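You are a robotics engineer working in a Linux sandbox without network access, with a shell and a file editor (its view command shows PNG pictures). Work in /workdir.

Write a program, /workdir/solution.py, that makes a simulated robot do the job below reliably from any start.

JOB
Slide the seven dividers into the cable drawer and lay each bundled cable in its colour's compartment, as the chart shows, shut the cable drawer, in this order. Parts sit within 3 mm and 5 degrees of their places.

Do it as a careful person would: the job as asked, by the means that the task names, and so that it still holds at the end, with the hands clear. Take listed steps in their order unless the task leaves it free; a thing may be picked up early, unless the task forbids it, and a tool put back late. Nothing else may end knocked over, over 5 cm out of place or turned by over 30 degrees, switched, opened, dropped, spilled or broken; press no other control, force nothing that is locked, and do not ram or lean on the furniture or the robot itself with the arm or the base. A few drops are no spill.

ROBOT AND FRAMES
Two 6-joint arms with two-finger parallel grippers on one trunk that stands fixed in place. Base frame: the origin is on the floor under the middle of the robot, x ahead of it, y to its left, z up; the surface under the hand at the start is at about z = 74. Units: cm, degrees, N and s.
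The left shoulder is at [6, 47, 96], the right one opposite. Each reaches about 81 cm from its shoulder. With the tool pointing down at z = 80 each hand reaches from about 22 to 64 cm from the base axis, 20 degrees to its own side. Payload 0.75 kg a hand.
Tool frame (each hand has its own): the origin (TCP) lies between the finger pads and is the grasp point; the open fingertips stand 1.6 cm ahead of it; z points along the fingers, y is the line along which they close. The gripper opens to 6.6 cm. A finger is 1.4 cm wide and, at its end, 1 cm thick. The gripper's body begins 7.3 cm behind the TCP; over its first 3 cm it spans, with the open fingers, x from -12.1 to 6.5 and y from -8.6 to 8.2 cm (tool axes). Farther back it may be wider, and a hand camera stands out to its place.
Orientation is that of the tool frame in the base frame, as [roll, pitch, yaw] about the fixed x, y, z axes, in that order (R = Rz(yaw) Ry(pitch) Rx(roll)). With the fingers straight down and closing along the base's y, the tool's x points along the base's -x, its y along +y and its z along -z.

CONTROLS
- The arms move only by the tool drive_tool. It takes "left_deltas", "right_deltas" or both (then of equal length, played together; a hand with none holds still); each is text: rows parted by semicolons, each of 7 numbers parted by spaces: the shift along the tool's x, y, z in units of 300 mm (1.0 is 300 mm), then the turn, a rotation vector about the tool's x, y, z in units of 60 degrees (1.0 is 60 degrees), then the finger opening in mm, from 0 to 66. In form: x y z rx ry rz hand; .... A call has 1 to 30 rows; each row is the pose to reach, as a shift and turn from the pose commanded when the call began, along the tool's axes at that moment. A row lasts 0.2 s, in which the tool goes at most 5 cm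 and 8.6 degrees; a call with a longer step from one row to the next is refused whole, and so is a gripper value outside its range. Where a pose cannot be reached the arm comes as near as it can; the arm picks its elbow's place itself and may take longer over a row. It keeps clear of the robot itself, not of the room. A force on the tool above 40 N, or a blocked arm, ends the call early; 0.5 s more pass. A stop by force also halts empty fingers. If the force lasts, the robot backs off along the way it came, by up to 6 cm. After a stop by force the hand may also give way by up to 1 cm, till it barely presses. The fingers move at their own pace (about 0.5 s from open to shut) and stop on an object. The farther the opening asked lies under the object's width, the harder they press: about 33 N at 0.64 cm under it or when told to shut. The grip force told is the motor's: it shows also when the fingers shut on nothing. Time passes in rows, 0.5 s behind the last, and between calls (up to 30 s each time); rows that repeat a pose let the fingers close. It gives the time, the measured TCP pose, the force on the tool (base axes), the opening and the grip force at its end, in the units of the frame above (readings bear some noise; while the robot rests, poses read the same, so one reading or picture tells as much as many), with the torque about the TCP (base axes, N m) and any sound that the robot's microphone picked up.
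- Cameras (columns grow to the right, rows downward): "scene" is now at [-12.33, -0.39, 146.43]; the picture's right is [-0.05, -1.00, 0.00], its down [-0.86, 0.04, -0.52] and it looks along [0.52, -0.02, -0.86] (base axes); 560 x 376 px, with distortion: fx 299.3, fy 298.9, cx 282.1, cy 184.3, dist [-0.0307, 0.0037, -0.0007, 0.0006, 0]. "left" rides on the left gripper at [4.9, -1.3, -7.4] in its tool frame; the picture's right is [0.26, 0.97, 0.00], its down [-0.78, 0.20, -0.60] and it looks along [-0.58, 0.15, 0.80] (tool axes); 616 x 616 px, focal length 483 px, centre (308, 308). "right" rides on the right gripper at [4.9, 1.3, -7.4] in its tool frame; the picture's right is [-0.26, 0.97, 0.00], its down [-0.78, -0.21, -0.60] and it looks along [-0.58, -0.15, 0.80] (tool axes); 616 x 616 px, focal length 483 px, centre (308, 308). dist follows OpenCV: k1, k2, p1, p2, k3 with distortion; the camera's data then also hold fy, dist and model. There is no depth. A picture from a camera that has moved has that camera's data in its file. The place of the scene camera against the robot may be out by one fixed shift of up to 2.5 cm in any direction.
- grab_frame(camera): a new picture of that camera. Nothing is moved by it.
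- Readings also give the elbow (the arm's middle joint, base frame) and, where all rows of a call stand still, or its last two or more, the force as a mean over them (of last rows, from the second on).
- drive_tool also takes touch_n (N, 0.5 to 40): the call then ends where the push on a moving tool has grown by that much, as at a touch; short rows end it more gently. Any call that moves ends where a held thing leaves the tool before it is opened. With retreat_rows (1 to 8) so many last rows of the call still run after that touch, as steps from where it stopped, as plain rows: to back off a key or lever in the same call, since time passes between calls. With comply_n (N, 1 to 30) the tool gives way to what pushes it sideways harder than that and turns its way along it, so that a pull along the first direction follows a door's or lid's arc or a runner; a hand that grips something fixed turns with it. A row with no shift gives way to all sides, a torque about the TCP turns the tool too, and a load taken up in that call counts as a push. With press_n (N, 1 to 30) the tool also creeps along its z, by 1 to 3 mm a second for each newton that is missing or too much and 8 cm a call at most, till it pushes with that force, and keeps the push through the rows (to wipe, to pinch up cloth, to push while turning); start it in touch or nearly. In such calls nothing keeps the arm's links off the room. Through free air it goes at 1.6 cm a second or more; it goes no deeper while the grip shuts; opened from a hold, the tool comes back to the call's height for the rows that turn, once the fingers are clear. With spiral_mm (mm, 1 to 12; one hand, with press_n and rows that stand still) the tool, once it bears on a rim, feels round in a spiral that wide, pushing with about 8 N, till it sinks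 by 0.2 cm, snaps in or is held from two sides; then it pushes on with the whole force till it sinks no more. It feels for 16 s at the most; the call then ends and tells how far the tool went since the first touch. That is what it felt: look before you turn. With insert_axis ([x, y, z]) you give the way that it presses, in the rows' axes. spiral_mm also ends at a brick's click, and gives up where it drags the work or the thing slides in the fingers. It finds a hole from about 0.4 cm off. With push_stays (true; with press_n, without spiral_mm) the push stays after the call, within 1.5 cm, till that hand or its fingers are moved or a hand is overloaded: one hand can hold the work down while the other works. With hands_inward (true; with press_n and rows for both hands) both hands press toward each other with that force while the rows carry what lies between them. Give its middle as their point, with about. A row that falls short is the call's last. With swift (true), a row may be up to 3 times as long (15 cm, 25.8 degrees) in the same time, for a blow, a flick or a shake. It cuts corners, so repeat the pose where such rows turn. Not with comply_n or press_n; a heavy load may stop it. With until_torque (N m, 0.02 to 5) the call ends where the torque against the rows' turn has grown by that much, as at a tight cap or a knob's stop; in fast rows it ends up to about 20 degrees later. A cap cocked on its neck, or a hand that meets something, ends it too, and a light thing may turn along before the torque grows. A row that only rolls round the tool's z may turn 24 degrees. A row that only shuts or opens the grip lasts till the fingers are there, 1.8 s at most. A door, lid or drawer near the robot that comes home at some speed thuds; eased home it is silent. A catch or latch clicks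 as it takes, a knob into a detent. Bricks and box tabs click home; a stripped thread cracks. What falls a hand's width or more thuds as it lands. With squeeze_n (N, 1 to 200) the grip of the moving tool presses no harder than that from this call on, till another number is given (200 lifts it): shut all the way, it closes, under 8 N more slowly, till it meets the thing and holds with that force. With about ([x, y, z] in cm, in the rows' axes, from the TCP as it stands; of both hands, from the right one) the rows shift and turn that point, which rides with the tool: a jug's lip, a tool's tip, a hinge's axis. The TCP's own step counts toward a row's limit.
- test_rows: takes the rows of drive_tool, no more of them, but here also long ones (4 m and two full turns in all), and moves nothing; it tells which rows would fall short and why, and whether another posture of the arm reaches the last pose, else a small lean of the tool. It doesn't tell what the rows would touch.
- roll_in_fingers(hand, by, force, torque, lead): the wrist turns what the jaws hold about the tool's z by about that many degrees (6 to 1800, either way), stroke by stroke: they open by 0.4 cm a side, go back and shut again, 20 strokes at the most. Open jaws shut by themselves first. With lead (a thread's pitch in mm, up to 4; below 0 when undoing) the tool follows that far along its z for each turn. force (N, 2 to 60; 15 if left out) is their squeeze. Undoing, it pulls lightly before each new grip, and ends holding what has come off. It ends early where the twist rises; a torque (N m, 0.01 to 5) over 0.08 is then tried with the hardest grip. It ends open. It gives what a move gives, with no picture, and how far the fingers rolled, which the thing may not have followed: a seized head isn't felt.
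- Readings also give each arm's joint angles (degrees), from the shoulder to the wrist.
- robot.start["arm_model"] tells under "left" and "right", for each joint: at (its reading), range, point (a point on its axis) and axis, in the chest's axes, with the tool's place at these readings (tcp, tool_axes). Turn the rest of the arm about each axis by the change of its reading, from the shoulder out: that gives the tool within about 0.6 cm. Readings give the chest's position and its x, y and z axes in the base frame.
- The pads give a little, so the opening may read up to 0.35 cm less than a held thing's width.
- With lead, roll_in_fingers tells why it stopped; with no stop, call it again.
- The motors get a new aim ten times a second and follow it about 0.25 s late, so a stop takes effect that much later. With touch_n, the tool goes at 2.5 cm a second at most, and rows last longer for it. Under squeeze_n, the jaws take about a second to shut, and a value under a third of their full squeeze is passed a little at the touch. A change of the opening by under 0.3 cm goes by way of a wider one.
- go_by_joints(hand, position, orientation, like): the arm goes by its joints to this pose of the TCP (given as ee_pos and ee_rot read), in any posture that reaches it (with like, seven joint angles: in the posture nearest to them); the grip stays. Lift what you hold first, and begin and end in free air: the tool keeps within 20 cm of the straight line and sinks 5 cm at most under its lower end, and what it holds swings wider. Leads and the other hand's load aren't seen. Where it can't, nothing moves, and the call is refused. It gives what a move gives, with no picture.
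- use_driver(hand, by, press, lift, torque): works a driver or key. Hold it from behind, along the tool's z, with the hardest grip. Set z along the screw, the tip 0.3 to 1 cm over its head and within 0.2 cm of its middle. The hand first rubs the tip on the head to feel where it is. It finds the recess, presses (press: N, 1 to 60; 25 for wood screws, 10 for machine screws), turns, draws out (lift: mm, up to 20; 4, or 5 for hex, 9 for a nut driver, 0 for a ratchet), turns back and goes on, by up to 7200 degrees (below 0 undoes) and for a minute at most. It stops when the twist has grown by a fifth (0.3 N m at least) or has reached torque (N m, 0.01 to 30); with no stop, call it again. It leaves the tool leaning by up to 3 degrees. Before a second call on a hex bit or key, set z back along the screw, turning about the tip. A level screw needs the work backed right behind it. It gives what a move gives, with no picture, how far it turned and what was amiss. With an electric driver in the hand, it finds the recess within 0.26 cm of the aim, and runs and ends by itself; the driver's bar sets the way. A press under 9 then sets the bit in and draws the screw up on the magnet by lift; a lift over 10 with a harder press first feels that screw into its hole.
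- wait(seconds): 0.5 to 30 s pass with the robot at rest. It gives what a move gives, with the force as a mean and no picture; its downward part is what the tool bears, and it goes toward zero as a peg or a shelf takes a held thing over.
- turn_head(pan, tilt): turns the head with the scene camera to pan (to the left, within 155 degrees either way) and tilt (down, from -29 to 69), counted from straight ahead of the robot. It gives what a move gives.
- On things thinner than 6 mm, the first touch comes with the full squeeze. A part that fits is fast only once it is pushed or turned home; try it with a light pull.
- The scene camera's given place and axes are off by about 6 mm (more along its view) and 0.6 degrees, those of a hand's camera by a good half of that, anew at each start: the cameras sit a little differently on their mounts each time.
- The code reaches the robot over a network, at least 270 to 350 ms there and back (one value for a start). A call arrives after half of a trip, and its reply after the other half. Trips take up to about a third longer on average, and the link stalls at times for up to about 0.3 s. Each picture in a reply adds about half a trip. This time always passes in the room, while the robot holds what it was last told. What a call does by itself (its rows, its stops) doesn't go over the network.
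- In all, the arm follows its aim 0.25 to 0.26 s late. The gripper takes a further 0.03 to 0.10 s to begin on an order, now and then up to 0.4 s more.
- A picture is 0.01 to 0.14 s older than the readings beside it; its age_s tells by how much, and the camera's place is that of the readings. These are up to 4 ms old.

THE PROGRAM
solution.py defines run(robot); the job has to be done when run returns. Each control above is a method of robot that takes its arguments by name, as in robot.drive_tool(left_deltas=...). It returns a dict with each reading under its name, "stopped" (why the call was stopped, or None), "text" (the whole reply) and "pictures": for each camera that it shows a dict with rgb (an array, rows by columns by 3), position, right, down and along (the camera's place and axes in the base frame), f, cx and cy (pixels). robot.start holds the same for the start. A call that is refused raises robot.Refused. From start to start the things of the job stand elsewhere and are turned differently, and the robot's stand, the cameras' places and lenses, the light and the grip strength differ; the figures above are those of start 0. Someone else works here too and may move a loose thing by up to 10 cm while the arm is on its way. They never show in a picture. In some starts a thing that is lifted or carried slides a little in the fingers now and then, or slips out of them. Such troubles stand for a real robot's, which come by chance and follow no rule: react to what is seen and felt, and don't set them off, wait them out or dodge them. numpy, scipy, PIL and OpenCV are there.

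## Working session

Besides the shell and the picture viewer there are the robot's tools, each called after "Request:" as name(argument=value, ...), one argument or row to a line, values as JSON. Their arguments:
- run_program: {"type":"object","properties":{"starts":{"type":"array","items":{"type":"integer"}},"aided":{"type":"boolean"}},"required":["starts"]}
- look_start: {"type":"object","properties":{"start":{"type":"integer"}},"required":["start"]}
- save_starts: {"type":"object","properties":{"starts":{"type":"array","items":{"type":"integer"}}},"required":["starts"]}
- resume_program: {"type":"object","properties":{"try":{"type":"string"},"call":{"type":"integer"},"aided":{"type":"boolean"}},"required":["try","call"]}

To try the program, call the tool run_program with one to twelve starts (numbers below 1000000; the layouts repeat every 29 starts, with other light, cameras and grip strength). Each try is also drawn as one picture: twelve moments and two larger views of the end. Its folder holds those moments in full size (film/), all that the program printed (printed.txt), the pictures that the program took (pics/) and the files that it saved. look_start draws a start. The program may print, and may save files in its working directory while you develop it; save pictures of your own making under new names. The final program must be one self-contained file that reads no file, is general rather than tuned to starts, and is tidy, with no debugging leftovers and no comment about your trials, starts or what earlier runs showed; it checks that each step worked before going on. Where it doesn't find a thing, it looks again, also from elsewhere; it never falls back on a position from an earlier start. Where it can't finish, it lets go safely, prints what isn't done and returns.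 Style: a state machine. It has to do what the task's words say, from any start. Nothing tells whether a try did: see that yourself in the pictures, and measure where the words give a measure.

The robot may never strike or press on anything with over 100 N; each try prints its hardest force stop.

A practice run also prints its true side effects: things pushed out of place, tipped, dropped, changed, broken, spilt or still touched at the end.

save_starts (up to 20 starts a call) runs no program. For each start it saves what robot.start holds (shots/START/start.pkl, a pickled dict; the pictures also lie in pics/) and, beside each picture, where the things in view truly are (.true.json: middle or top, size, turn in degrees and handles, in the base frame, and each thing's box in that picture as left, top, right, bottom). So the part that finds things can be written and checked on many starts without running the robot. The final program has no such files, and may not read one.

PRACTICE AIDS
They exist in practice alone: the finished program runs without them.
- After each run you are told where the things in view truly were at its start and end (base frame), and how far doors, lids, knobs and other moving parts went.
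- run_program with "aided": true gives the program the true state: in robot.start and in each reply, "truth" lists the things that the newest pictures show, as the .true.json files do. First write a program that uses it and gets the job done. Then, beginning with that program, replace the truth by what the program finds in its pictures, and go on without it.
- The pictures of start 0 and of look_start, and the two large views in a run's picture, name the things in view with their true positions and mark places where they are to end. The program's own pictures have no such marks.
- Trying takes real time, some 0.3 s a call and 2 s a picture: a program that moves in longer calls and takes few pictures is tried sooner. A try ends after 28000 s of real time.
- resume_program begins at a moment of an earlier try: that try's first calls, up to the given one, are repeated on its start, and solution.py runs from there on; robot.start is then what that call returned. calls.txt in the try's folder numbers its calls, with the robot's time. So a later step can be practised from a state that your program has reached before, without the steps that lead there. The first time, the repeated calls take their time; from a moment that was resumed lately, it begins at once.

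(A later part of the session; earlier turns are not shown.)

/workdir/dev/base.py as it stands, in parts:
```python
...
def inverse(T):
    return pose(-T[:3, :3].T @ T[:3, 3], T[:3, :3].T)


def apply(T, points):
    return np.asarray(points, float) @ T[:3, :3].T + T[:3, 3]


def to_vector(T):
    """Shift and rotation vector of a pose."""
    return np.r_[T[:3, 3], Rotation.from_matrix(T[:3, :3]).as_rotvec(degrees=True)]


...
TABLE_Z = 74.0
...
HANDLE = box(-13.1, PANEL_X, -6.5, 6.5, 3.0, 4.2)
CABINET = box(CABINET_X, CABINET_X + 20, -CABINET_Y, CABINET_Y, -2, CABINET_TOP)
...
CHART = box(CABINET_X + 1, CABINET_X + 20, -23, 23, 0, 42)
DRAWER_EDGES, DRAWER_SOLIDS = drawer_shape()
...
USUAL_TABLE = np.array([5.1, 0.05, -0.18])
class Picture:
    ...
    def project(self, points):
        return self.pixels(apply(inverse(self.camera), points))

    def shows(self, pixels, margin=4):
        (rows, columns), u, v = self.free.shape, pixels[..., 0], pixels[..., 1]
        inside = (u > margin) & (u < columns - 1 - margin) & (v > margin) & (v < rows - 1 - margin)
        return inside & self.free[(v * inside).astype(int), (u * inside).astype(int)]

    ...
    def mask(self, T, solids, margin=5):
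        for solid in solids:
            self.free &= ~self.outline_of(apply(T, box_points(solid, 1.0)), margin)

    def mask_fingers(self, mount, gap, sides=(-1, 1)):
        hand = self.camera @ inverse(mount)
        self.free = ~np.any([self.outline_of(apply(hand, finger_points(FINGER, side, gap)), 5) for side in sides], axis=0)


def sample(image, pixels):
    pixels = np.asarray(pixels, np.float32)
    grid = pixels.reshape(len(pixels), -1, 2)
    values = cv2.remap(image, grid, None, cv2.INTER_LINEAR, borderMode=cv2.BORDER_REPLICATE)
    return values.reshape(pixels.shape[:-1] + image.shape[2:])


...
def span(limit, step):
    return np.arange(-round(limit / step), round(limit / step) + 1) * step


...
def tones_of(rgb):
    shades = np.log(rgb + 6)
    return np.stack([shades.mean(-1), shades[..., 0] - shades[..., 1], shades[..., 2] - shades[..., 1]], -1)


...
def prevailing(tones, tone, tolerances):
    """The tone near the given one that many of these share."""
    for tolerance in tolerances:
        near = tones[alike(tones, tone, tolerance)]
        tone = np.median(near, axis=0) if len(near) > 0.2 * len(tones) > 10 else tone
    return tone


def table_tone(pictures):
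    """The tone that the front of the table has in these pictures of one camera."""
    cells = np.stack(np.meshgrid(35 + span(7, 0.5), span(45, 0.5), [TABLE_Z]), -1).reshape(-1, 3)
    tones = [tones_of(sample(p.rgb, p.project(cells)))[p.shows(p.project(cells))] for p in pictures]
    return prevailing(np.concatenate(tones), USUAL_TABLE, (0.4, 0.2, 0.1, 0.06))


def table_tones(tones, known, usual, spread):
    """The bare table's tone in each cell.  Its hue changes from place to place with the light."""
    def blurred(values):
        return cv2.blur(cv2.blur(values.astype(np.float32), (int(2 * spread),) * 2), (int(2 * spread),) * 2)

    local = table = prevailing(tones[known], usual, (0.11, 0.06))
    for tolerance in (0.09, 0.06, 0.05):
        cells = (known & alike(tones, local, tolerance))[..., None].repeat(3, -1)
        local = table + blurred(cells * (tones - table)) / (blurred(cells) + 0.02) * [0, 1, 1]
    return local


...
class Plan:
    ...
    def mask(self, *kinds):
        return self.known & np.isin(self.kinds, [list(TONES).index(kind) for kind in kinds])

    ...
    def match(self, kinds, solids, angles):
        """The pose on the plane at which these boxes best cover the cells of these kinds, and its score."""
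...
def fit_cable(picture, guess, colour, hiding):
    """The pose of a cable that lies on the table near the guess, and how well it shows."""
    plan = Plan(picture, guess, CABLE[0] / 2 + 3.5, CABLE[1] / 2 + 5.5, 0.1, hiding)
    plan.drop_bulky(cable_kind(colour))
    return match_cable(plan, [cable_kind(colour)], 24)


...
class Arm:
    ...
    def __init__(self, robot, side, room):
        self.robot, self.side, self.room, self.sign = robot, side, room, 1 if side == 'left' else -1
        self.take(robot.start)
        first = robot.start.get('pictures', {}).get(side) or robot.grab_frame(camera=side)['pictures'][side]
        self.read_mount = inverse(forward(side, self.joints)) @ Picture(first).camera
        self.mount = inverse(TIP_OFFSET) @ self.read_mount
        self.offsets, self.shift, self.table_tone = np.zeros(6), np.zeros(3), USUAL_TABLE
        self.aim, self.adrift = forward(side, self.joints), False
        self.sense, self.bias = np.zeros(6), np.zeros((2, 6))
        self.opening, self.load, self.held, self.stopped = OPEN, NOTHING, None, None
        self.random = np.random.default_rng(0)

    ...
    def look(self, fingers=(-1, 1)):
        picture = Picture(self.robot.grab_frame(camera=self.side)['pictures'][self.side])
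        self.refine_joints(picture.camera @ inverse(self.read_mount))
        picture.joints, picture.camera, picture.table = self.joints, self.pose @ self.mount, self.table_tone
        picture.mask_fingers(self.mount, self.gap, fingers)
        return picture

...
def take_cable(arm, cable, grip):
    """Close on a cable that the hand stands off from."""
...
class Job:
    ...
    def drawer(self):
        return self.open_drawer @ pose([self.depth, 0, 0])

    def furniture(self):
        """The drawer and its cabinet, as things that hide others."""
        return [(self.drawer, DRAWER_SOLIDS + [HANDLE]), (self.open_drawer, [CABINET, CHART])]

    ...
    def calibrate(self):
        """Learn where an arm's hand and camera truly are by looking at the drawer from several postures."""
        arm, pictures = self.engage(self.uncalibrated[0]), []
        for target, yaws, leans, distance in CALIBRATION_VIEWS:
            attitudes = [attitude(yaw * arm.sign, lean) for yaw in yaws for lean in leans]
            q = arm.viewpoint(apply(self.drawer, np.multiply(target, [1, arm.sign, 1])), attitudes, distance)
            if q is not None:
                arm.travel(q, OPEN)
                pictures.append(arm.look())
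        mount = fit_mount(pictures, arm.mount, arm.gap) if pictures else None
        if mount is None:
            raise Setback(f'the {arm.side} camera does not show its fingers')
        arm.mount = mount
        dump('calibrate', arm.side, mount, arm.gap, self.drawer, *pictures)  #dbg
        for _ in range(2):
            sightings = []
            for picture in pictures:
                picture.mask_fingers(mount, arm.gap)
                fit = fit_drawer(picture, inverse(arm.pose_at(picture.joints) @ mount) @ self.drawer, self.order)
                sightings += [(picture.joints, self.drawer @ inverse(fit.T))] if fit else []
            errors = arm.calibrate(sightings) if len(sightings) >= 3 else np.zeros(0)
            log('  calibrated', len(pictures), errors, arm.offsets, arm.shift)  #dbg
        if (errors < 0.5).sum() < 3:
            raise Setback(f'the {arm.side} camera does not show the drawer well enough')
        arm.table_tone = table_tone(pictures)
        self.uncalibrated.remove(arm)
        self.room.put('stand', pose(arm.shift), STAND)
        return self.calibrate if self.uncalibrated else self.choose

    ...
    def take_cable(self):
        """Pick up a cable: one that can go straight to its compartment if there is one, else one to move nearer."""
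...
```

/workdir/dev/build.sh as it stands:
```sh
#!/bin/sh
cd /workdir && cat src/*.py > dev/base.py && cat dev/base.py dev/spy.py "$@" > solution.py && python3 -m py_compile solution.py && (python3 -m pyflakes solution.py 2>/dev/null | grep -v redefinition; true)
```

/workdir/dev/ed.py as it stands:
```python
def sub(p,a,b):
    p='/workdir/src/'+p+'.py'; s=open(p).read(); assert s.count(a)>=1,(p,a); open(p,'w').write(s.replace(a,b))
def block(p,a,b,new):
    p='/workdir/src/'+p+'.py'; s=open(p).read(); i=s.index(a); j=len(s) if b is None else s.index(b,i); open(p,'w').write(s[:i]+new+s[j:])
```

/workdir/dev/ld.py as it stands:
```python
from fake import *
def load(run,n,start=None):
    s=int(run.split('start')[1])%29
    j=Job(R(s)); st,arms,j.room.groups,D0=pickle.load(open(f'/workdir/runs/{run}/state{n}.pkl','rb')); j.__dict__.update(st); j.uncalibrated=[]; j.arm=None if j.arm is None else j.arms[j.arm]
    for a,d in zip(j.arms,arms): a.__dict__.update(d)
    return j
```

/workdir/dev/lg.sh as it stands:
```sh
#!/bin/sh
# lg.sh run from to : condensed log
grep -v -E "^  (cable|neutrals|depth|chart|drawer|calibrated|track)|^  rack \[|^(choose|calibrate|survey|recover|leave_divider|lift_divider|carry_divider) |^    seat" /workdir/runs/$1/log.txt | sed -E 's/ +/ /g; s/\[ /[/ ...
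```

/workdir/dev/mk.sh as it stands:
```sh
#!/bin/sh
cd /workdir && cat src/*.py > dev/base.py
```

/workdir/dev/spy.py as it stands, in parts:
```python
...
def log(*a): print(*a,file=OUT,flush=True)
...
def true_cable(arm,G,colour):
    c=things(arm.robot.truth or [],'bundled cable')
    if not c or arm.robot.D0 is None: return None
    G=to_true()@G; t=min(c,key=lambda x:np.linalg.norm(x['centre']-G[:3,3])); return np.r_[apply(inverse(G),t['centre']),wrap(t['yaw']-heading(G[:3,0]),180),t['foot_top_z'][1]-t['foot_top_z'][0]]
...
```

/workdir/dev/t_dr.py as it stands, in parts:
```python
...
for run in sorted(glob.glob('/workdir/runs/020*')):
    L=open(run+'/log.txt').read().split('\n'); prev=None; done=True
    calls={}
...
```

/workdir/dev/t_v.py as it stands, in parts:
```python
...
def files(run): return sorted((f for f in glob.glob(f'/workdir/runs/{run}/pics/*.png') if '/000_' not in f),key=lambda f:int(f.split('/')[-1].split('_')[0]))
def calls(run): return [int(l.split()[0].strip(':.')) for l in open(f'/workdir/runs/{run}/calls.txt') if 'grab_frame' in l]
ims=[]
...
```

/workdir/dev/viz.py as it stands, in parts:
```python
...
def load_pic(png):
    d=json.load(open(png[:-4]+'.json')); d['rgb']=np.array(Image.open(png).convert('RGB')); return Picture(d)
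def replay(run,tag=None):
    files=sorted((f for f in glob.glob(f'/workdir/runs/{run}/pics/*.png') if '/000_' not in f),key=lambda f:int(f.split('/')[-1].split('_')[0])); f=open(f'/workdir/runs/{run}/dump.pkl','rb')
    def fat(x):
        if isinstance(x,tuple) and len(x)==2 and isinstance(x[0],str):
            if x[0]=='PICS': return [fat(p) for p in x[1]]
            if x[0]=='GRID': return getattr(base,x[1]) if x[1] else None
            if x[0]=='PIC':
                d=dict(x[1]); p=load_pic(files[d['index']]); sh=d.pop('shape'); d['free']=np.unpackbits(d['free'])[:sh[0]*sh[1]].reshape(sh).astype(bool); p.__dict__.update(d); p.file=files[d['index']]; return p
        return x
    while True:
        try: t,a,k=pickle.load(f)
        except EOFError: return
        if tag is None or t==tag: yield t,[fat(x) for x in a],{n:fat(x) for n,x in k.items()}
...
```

View /workdir/dev/v.png

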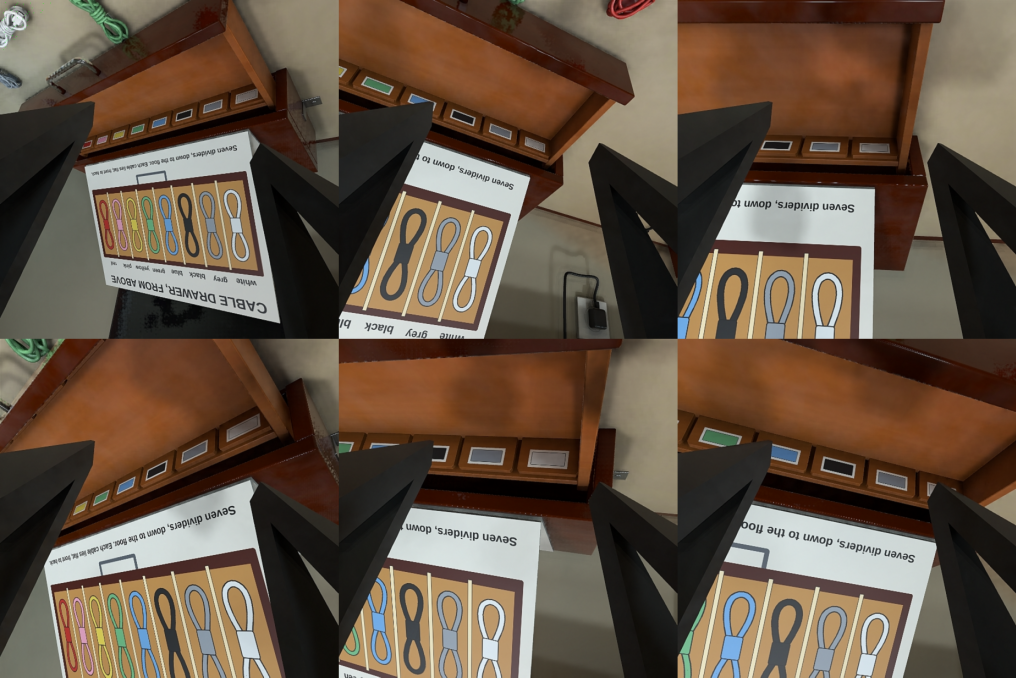

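```bash
cd /workdir && cat > dev/e1.py <<'EOF'
import sys; sys.path.insert(0,'dev')
from ed import *
block('f_z_colour','def table_tone(pictures):','def table_tones(','''def table_tone(pictures, middle=(35, 0), half_x=7, half_y=45):
    """The tone that this part of the table has in these pictures of one camera."""
    cells = np.stack(np.meshgrid(middle[0] + span(half_x, 0.5), middle[1] + span(half_y, 0.5), [TABLE_Z]), -1).reshape(-1, 3)
    tones = [tones_of(sample(p.rgb, p.project(cells)))[p.shows(p.project(cells))] for p in pictures]
    return prevailing(np.concatenate(tones), USUAL_TABLE, (0.4, 0.2, 0.1, 0.06))


''')
sub('j_job','''        arm.table_tone = table_tone(pictures)
''','''        for picture, (T, solids) in itertools.product(pictures, self.furniture()):
            picture.mask(T, solids)
        arm.table_tone = table_tone(pictures, self.drawer[:2, 3] - [8, 0], 16, 45)
''')
EOF
python3 dev/e1.py && sh dev/mk.sh && cat > dev/t_tone.py <<'EOF'
import sys,re; sys.path.insert(0,'dev')
from ld import *
for d in sorted(glob.glob(sys.argv[1])):
    run=d.split('/')[-1]
    F=sorted((f for f in glob.glob(f'/workdir/runs/{run}/pics/*.png') if '/000_' not in f),key=lambda f:int(f.split('/')[-1].split('_')[0]))
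    C=[int(l.split()[0]) for l in open(f'/workdir/runs/{run}/calls.txt') if 'grab_frame' in l]
    cal={}
    for t,a,_ in replay(run,'calibrate'):
        side,mount,gap,drawer,*pics=a; fur=[(drawer, DRAWER_SOLIDS + [HANDLE]), (drawer, [CABINET, CHART])]
        for p in pics: p.mask_fingers(mount,gap)
        old=table_tone(pics)
        for p in pics:
            for T,s in fur: p.mask(T,s)
        cal[side]=(mount,old,table_tone(pics,drawer[:2,3]-[8,0],16,45),fur,[])
        if len(cal)==2: break
    for l in open(d+'/log.txt'):
        m=re.match(r'  sight ([a-z]+) (\d+)',l)
        if m:
            f=F[C.index(int(m[2]))]; side='left' if 'left' in f else 'right'; mount,old,new,fur,loc=cal[side]
            p=load_pic(f); p.mask_fingers(mount,4.8); hand=p.camera@inverse(mount)
            for T,s in fur: p.mask(T,s)
            loc.append(table_tone([p],apply(hand,np.array([0,0,4.5]))[:2],8,8))
    for side,(mount,old,new,fur,loc) in cal.items():
        if loc:
            loc=np.array(loc); m=np.median(loc,axis=0)
            print(run[4:],side[0],'local',m,'spread',np.abs(loc-m).max(0)[1:],'old',(old-m),'new',(new-m),flush=True)
EOF
(python3 dev/t_tone.py 'runs/045_*' > dev/sw0.txt 2>&1 & python3 dev/t_tone.py 'runs/044_*' > dev/sw1.txt 2>&1; wait); cat dev/sw0.txt dev/sw1.txt | sed 's/  */ /g'
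```

```text
start2036 l local [ 4.9 0.09 -0.21] spread [0.02 0.02] old [ 0.2 -0.04 0.03] new [0.02 0. 0. ]
start2036 r local [ 5.03 0.05 -0.21] spread [0. 0.] old [0.07 0. 0.03] new [-0.14 0. -0.01]
start2059 l local [ 5.09 0.09 -0.23] spread [0.02 0.02] old [ 0.09 -0.03 0.02] new [0.08 0. 0. ]
start2059 r local [ 5.09 0.06 -0.23] spread [0.03 0.03] old [ 0.11 -0.02 0.02] new [ 0.04 -0.02 0.02]
start2060 l local [ 5.09 0.07 -0.19] spread [0.01 0.02] old [ 0.17 -0. 0.01] new [0.09 0. 0.01]
start2060 r local [ 5.14 0.06 -0.18] spread [0.01 0.01] old [ 0.11 -0. 0.01] new [ 0.06 0. -0. ]
start2062 l local [ 4.9 0.06 -0.15] spread [0.05 0.04] old [ 0.31 -0.09 0.16] new [ 0.08 0.01 -0.01]
start2062 r local [ 5.02 0.02 -0.14] spread [0.02 0.01] old [ 0.16 0.03 -0.01] new [-0.03 -0.02 0. ]
start2063 l local [ 4.9 -0.01 -0.18] spread [0.01 0.02] old [ 0.18 -0.01 0.02] new [0.08 0. 0. ]
start2063 r local [ 5. 0.02 -0.21] spread [0.01 0.03] old [ 0.14 -0. 0.02] new [-0.02 0. -0. ]
start2064 l local [ 4.95 0.06 -0.2 ] spread [0.01 0.02] old [ 0.23 -0. 0.01] new [ 0.09 -0. 0.01]
start2064 r local [ 5.38 0.05 -0.18] spread [0. 0.] old [ 0.14 -0.05 0.05] new [-0.07 -0. -0. ]
start2066 l local [ 4.92 0.1 -0.26] spread [0.01 0.01] old [ 0.15 -0.01 0.03] new [0.13 0. 0.01]
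start2066 r local [ 4.93 0.06 -0.2 ] spread [0.03 0.02] old [ 0.13 -0. 0.01] new [-0.1 0. -0. ]
start2068 l local [ 5. 0.09 -0.21] spread [0. 0.01] old [ 0.05 0.01 -0. ] new [ 0.06 0. -0. ]
start2068 r local [ 5.06 0.06 -0.2 ] spread [0.02 0.03] old [0.06 0. 0.01] new [-0.06 0.02 -0.03]
start2073 l local [ 4.91 0.07 -0.2 ] spread [0.02 0.01] old [ 0.3 -0. 0.02] new [0.27 0. 0.02]
start2073 r local [ 4.94 -0.03 -0.15] spread [0.01 0.02] old [ 0.12 -0. 0.01] new [-0.06 -0. -0.01]
start2075 l local [ 5.13 0.03 -0.19] spread [0. 0.] old [0.05 0. 0. ] new [0.02 0. 0. ]
start2075 r local [ 5.15 0.02 -0.2 ] spread [0. 0.01] old [ 0.1 -0. 0.01] new [-0.12 0. -0. ]
start2082 l local [ 5.13 0.05 -0.19] spread [0.01 0.02] old [ 0.12 -0. 0.01] new [ 0.07 -0. 0.01]
start2082 r local [ 5.17 0.04 -0.15] spread [0. 0.] old [-0.05 0. 0.01] new [-0.11 0. -0. ]
start2083 l local [ 5.11 0.01 -0.18] spread [0.01 0.01] old [ 0.23 -0. 0.01] new [ 0.1 0. -0. ]
start2083 r local [ 5.18 -0.01 -0.14] spread [0. 0.01] old [ 0.14 -0. 0.01] new [-0.07 -0. -0.01]
start2015 l local [ 4.9 0.07 -0.21] spread [0.02 0.02] old [0.27 0. 0.02] new [0.18 0. 0.01]
start2015 r local [ 5. 0.12 -0.23] spread [0.01 0.02] old [ 0.22 -0. 0.01] new [-0.04 -0. -0.01]
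start2020 l local [ 4.9 0.05 -0.18] spread [0.01 0.01] old [ 0.18 -0. 0.02] new [ 0.16 -0. 0.01]
start2020 r local [ 4.97 0.04 -0.18] spread [0. 0.] old [ 0.12 -0. 0.02] new [-0.04 -0. 0. ]
start2021 l local [ 4.86 0.08 -0.24] spread [0.01 0.01] old [ 0.2 -0.01 0.01] new [ 0.21 -0. 0.01]
start2021 r local [ 4.91 0.06 -0.23] spread [0. 0.] old [ 0.24 -0.01 0.02] new [ 0.06 -0. -0. ]
start2023 l local [ 4.84 0.06 -0.2 ] spread [0.02 0.01] old [ 0.19 -0. 0.01] new [ 0.17 -0. 0.01]
start2023 r local [ 5.03 0.03 -0.17] spread [0.01 0.01] old [ 0.19 -0.01 0.02] new [ 0.04 -0. -0.01]
start2024 l local [ 5.15 0.02 -0.14] spread [0.01 0.01] old [ 0.07 -0. 0.01] new [0.09 0. 0.01]
start2024 r local [ 5.14 0.03 -0.16] spread [0. 0.] old [ 0.04 -0. 0.01] new [-0.07 0. 0. ]
start2026 l local [ 5.14 0.05 -0.21] spread [0.01 0.02] old [ 0.08 -0. 0.02] new [0.01 0. 0.01]
start2026 r local [ 5.1 0.06 -0.23] spread [0.01 0.01] old [ 0.05 -0.01 0.03] new [-0.04 -0. -0. ]
start2027 l local [ 4.87 0.07 -0.2 ] spread [0.04 0.02] old [ 0.12 -0.02 0.01] new [ 0.18 0.01 -0. ]
start2027 r local [ 5.02 0.03 -0.2 ] spread [0. 0.] old [0.05 0. 0.01] new [-0.05 -0.03 0.02]
start2034 l local [ 5.16 -0.01 -0.11] spread [0.01 0.02] old [0.09 0. 0. ] new [0.03 0.01 0. ]
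start2034 r local [ 5.26 0.09 -0.19] spread [0.01 0.02] old [0.09 0. 0.01] new [-0.14 0. -0. ]
start2036 l local [ 4.88 0.09 -0.21] spread [0.02 0.02] old [ 0.14 -0. 0.01] new [ 0.04 0. -0. ]
start2036 r local [ 5.05 0.05 -0.21] spread [0. 0.] old [ 0.05 -0.01 0.02] new [-0.15 0. -0.01]
start2042 l local [ 4.96 0.03 -0.14] spread [0.05 0.06] old [ 0.18 -0.05 0.07] new [ 0.07 0.05 -0.03]
start2042 r local [ 5.1 0.02 -0.13] spread [0.01 0.02] old [ 0.15 -0.01 0.02] new [-0.06 0. -0. ]
start2043 l local [ 5.02 0.08 -0.19] spread [0.01 0.02] old [ 0.12 -0. 0.01] new [-0.02 0. -0. ]
start2043 r local [ 4.86 0.06 -0.19] spread [0.01 0.02] old [ 0.2 -0.01 0.02] new [ 0.01 0. -0.01]
start2054 l local [ 5.03 0.02 -0.14] spread [0.01 0.01] old [ 0.21 -0. 0.01] new [ 0.12 0.01 -0. ]
start2054 r local [ 5.21 -0.06 -0.09] spread [0. 0.02] old [ 0.09 -0.01 0.02] new [-0.04 -0. 0. ]
```

```bash
cd /workdir && cat > dev/e1.py <<'EOF'
import sys; sys.path.insert(0,'dev')
from ed import *
block('i_cables','''    cable, score = fit_cable(arm.look(), guess, colour, hiding)''','def take_cable(','''    picture = arm.look()
    for picture.table in (arm.table_tone, table_tone([picture], guess[:2, 3], 8, 8)):
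        cable, score = fit_cable(picture, guess, colour, hiding)
        log('  sight', colour, arm.robot.n, to_vector(inverse(guess) @ cable)[[0, 1, 5]], round(float(score), 2), 'true', true_cable(arm, cable, colour))  #dbg
        if score > 0.35 and np.linalg.norm((cable - guess)[:3, 3]) < 2.8:
            return cable
    return None


''')
EOF
python3 dev/e1.py && sh dev/mk.sh; for s in 2075 2083 2082; do echo == $s; sh dev/lg.sh 045_start$s 1 3000 230 | grep -B6 -A1 SETBACK; done; sed -n 135,268p src/h_dividers.py
```

```text
== 2075
 gap 0.3 0.4 True
 held [0.12 0.26 -1.19 0.54 -3.91 -1.18] 132 0.92
hand_over 225 458.7
 pass right [34.48 0. 90.] [-90. -20. -30.] [39.38 29.15 116.28 -52.29 -57.53 -78.66]
 held [-0.09 -0.2 0.82 -0.01 1.9 0.89] 145 0.93
 take 231 [0.3 0.52 -0.34 0.78 0.58 -1.23] 439 0.93 true None
SETBACK hand_over the left arm cannot get there 231
 [0.16 0.22 0.11]] [0.9 0.88 0.84]
== 2083
 gap 0.28 0.4 True
 held [0.03 0.28 -1.11 0.75 -3.46 -1.19] 130 0.95
hand_over 269 551.1
 pass right [39.2 0. 86.] [-90. 0. -30.] [34.19 46.75 100.38 -46.42 -67.06 -62.92]
 held [-0.17 -0.07 -0.1 1.3 -4.36 -0.13] 117 0.84
 take 275 [-0.05 -0.08 1.02 -1.97 7.47 -0.48] 442 0.93 true None
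SETBACK hand_over the left arm cannot get there 275
 [0.21 0.11 0.14]] [0.92 0.91 0.9]
--
take_cable 350 734.1
 plan grey left [0. -0.39] [0.53 0. -0.85] 4.8 spot None
 sight grey 352 [0. 0. -1.] 0.81 true None
 hand [-0.33 -0.23 -0.31 0.37 -0.37 0.17]
 gap 2.05
 !! 356 drive_tool stopped in row 5 (left hand): the held thing left the tool
SETBACK take_cable the left hand lost what it held 356
 anchored 362 False [-1.12 -0.05 0.02 0.91 1.35 -1.18]
== 2082
 DIVIDER 2 left [-0.01 -0.14] true None
take_divider 239 506.4
 first 6 [0.16 0.05 0.02 -0.15 -0.18 1.97] 345 0.95
 rack 6 [-0. 0.2 0.] 0.63
 take 244 [0.09 0.09 0.08 -0.18 -0.3 0.16] 372 0.97 true None
 !! 246 drive_tool None ["right hand out of reach, approached as far as the arm can: row 1 (row 1: the arm can't take that pose from this posture; short by 1.2 cm and 1.0 degrees)"]
SETBACK take_divider the right arm was stopped 246
 anchored 251 False [-1.03 0.01 -0.72 0.01 1.37 -0.82]

def take_divider(arm, divider, grip, q):
    """From this posture, take hold of a divider whose place is known fairly well."""
    arm.travel(q, opening_for(grip))
    by_edges = width_in(grip) > 1
    held = (straddle if by_edges else pinch)(arm, divider, grip)
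    log('   gap', arm.gap, width_in(grip), crowded(arm, divider, grip))  #dbg
    if by_edges and 0.5 < arm.gap < 1:
        held = keep_higher(arm, held)
        log('   higher', arm.gap)  #dbg
    if not (0.1 < arm.gap < 0.5 or (by_edges and 1.5 < arm.gap < DIVIDER[2] + 0.4 and not crowded(arm, divider, grip))):
        raise Setback('the fingers missed the divider')
    arm.hold(held, DIVIDER_BOX)


def see_held_divider(arm, picture, hiding=()):
    """Note where the divider now sits in the hand, as the picture shows it.  Returns whether it shows."""
    hand = inverse(arm.held)
    picture.mask_fingers(arm.mount, arm.gap, (-arm.sign,) if arm.gap < 1 else (-1, 1))
    for T, solids in hiding:
        picture.mask(T, solids)
    searches = [(HELD_SEARCH, hand, 1.5, 0.6), (SLIPPED_SEARCH, hand, 1.5, 0.72)]
    if arm.gap > 1:
        searches.insert(0, (ROLLED_SEARCH, pose([hand[0, 3], 0, 0], turn('x', heading(hand[1:3, 1]))), 6, 0.6))
    for search, about, roll, least in searches:
        divider, fit = fit_divider(picture, arm.pose @ arm.held, search, [1, 0.05, 1, roll, 3, 0.4], about)
        log('     held', to_vector(inverse(arm.pose) @ divider @ hand), fit.count, round(fit.share, 2))  #dbg
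        if fit.count > 60 and fit.share > least:
            arm.hold(inverse(arm.pose) @ divider, DIVIDER_BOX)
            return True
    return False


def handovers(giver, taker, grip, x):
    """Ways to pass the divider on, easiest first: (giver's pose, the divider's pose as the taker faces it)."""
    options = []
    for giving in (flip @ inverse(giver.held) for flip in FLIPS):
        between = Room()
        between.put('hand', giving, hand_solids(giver.gap + 1.5))
        room = between.clearance(apply(grip, hand_points(opening_for(grip))))
        for ahead, z, swing, roll, pitch in itertools.product((0, 4), (86, 90, 94), *[(0, 30, 60, 90)] * 2, (0, 20, -20)):
            place = pose([x + ahead, 0, z], turn('z', -taker.sign * swing) @ turn('y', pitch) @ turn('x', -taker.sign * roll))
            if room > 0.5:
                cost = giver.strain(place @ giving) + taker.strain(place @ grip) + (z + ahead / 2) / 8 + 1 / room
                options.append((cost, place @ giving, place))
    return [option[1:] for option in sorted(options, key=lambda option: option[0]) if option[0] < np.inf]


class Insertion:
    """Steers a held divider into its groove by sight: over the front panel, into line, and down."""

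    def __init__(self, arm, drawer, groove, filled):
        self.arm, self.drawer, self.groove, self.filled = arm, drawer, groove, filled
        self.sidesteps, self.aside = itertools.cycle((0.12, -0.12, 0.0)), 0.0
        self.clear, self.pull = 0.15, 0.25

    def goal(self, x, z, y=0.0):
        return self.drawer @ shifted(in_groove(self.groove, x, z), [0, self.aside + y, 0]) @ inverse(self.arm.held)

    def sight(self, drawer_too):
        """Look afresh.  Returns the divider's near and far foot, measured from the middle of the groove."""
        arm, picture = self.arm, self.arm.look()
        drawer = track_drawer(picture, self.drawer, self.filled) if drawer_too else None
        self.drawer = self.drawer if drawer is None else drawer
        if not see_held_divider(arm, picture, [(self.drawer, [FRONT_PANEL])]):
            raise Setback('the divider cannot be made out in the fingers')
        feet = apply(inverse(self.drawer) @ arm.pose @ arm.held, DIVIDER_FEET) - [0, groove_y(self.groove), 0]
        log('    sight', arm.robot.n, feet[0], feet[1], drawer_too and drawer is not None, 'true', true_divider(arm, self.groove), 'F', arm.force)  #dbg
        return feet

    def run(self):
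        state = self.above_panel
        for _ in range(30):
            state = state(self.sight(state in (self.above_panel, self.behind_panel)))
            if state is None:
                return
        raise Setback('the divider does not enter its groove')

    def correct(self, feet, top, bottom):
        """The joints overshoot when they reverse, so a correction goes on downward if there is room."""
        height = feet[:, 2].mean() - 0.15
        height = min(height, top) if height > bottom else top + 0.4 * (height < bottom - 0.3)
        self.arm.move(self.goal(self.clear, height), step=0.5, touching=feet[:, 2].min() < WALL_TOP + 0.1)

    def above_panel(self, feet):
        ahead = feet[0, 0] + DIVIDER[0] / 2 - self.clear
        if -0.15 < ahead < 0.4 and np.abs(feet[:, 1]).max() < 0.4 and feet[0, 2] < 7.2:
            self.correct(feet, 4.9, 4.3)
            return self.behind_panel
        self.correct(feet, 6.5, 5.75)
        return self.above_panel

    def behind_panel(self, feet):
        """Once in line, go down with the near end drawn against the panel, which drags it towards the shoulder."""
        if feet[0, 2] > PANEL_TOP - 0.1 and feet[0, 2] > feet[1, 2] + 0.45:
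            self.clear = min(self.clear + 0.15, 0.5)
            self.correct(feet, 6.5, 5.75)
            return self.above_panel
        if np.abs(feet[:, 1] - self.aside).max() < 0.16 and feet[:, 2].max() < PANEL_TOP - 0.15:
            self.arm.move(*(self.goal(-self.pull, z, -0.05 * self.arm.sign) for z in (4.2, 2.4)), step=0.25, touching=True)
            return self.entering
        self.correct(feet, 4.9, 4.3)
        return self.behind_panel

    def entering(self, feet):
        """Go a little deeper if it is not plain whether the higher end is in."""
        if not 3.25 <= feet[:, 2].max() < 3.55:
            return self.entered(feet)
        self.arm.move(self.goal(-self.pull, 1.7), step=0.25, touching=True)
        return self.entered

    def entered(self, feet):
        """Go on down if both ends are in; else back off, to try again away from where the higher end is caught."""
        if feet[:, 2].max() < 3.25:
            self.arm.move(self.goal(-0.2, deepest(self.groove, self.arm.held) - 0.15, -self.aside), step=0.4, touching=True)
            return None
        caught = feet[feet[:, 2].argmax()]
        self.aside = np.clip(self.aside - 0.7 * caught[1], -0.25, 0.25) if abs(caught[1]) > 0.15 else next(self.sidesteps)
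        self.pull = min(self.pull + 0.12 * (caught[0] > HALF_INSIDE), 0.6)
        self.arm.rise(5.0 - feet[:, 2].mean())
        return self.behind_panel


def seat_of(picture, drawer, groove, filled):
    """How high the near and the far foot of the divider in this groove stand; None if none shows there."""
    seat = pose([0, groove_y(groove), DIVIDER[2] / 2])
    hiding = [(drawer, DRAWER_SOLIDS + divider_solids(set(filled) - {groove}))]
    search = pose_grid([0], span(0.1, 0.1), np.arange(-0.2, 2.5, 0.1), [0], span(4, 0.8), [0])
    divider, fit = fit_divider(picture, drawer @ seat, search, [0.1, 0.05, 2, 0.5, 4, 0.2], hiding=hiding)
    feet = apply(inverse(drawer) @ divider, DIVIDER_FEET)
    log('    seat', groove, feet[0], feet[1], fit.count, round(fit.share, 2))  #dbg
    return feet[:, 2] if fit.count > 80 and fit.share > 0.5 else None
```

```bash
cd /workdir && sh dev/build.sh && rm -rf keep/src_046 && cp -r src keep/src_046; python3 -c "
import random; random.seed(46); L=[random.randrange(3000,999999) for _ in range(11)]; print(L,[x%29 for x in L])"
```

```text
[934416, 83093, 422424, 44902, 620212, 618411, 904551, 933702, 242640, 668349, 543768] [7, 8, 10, 10, 18, 15, 12, 18, 26, 15, 18]
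```

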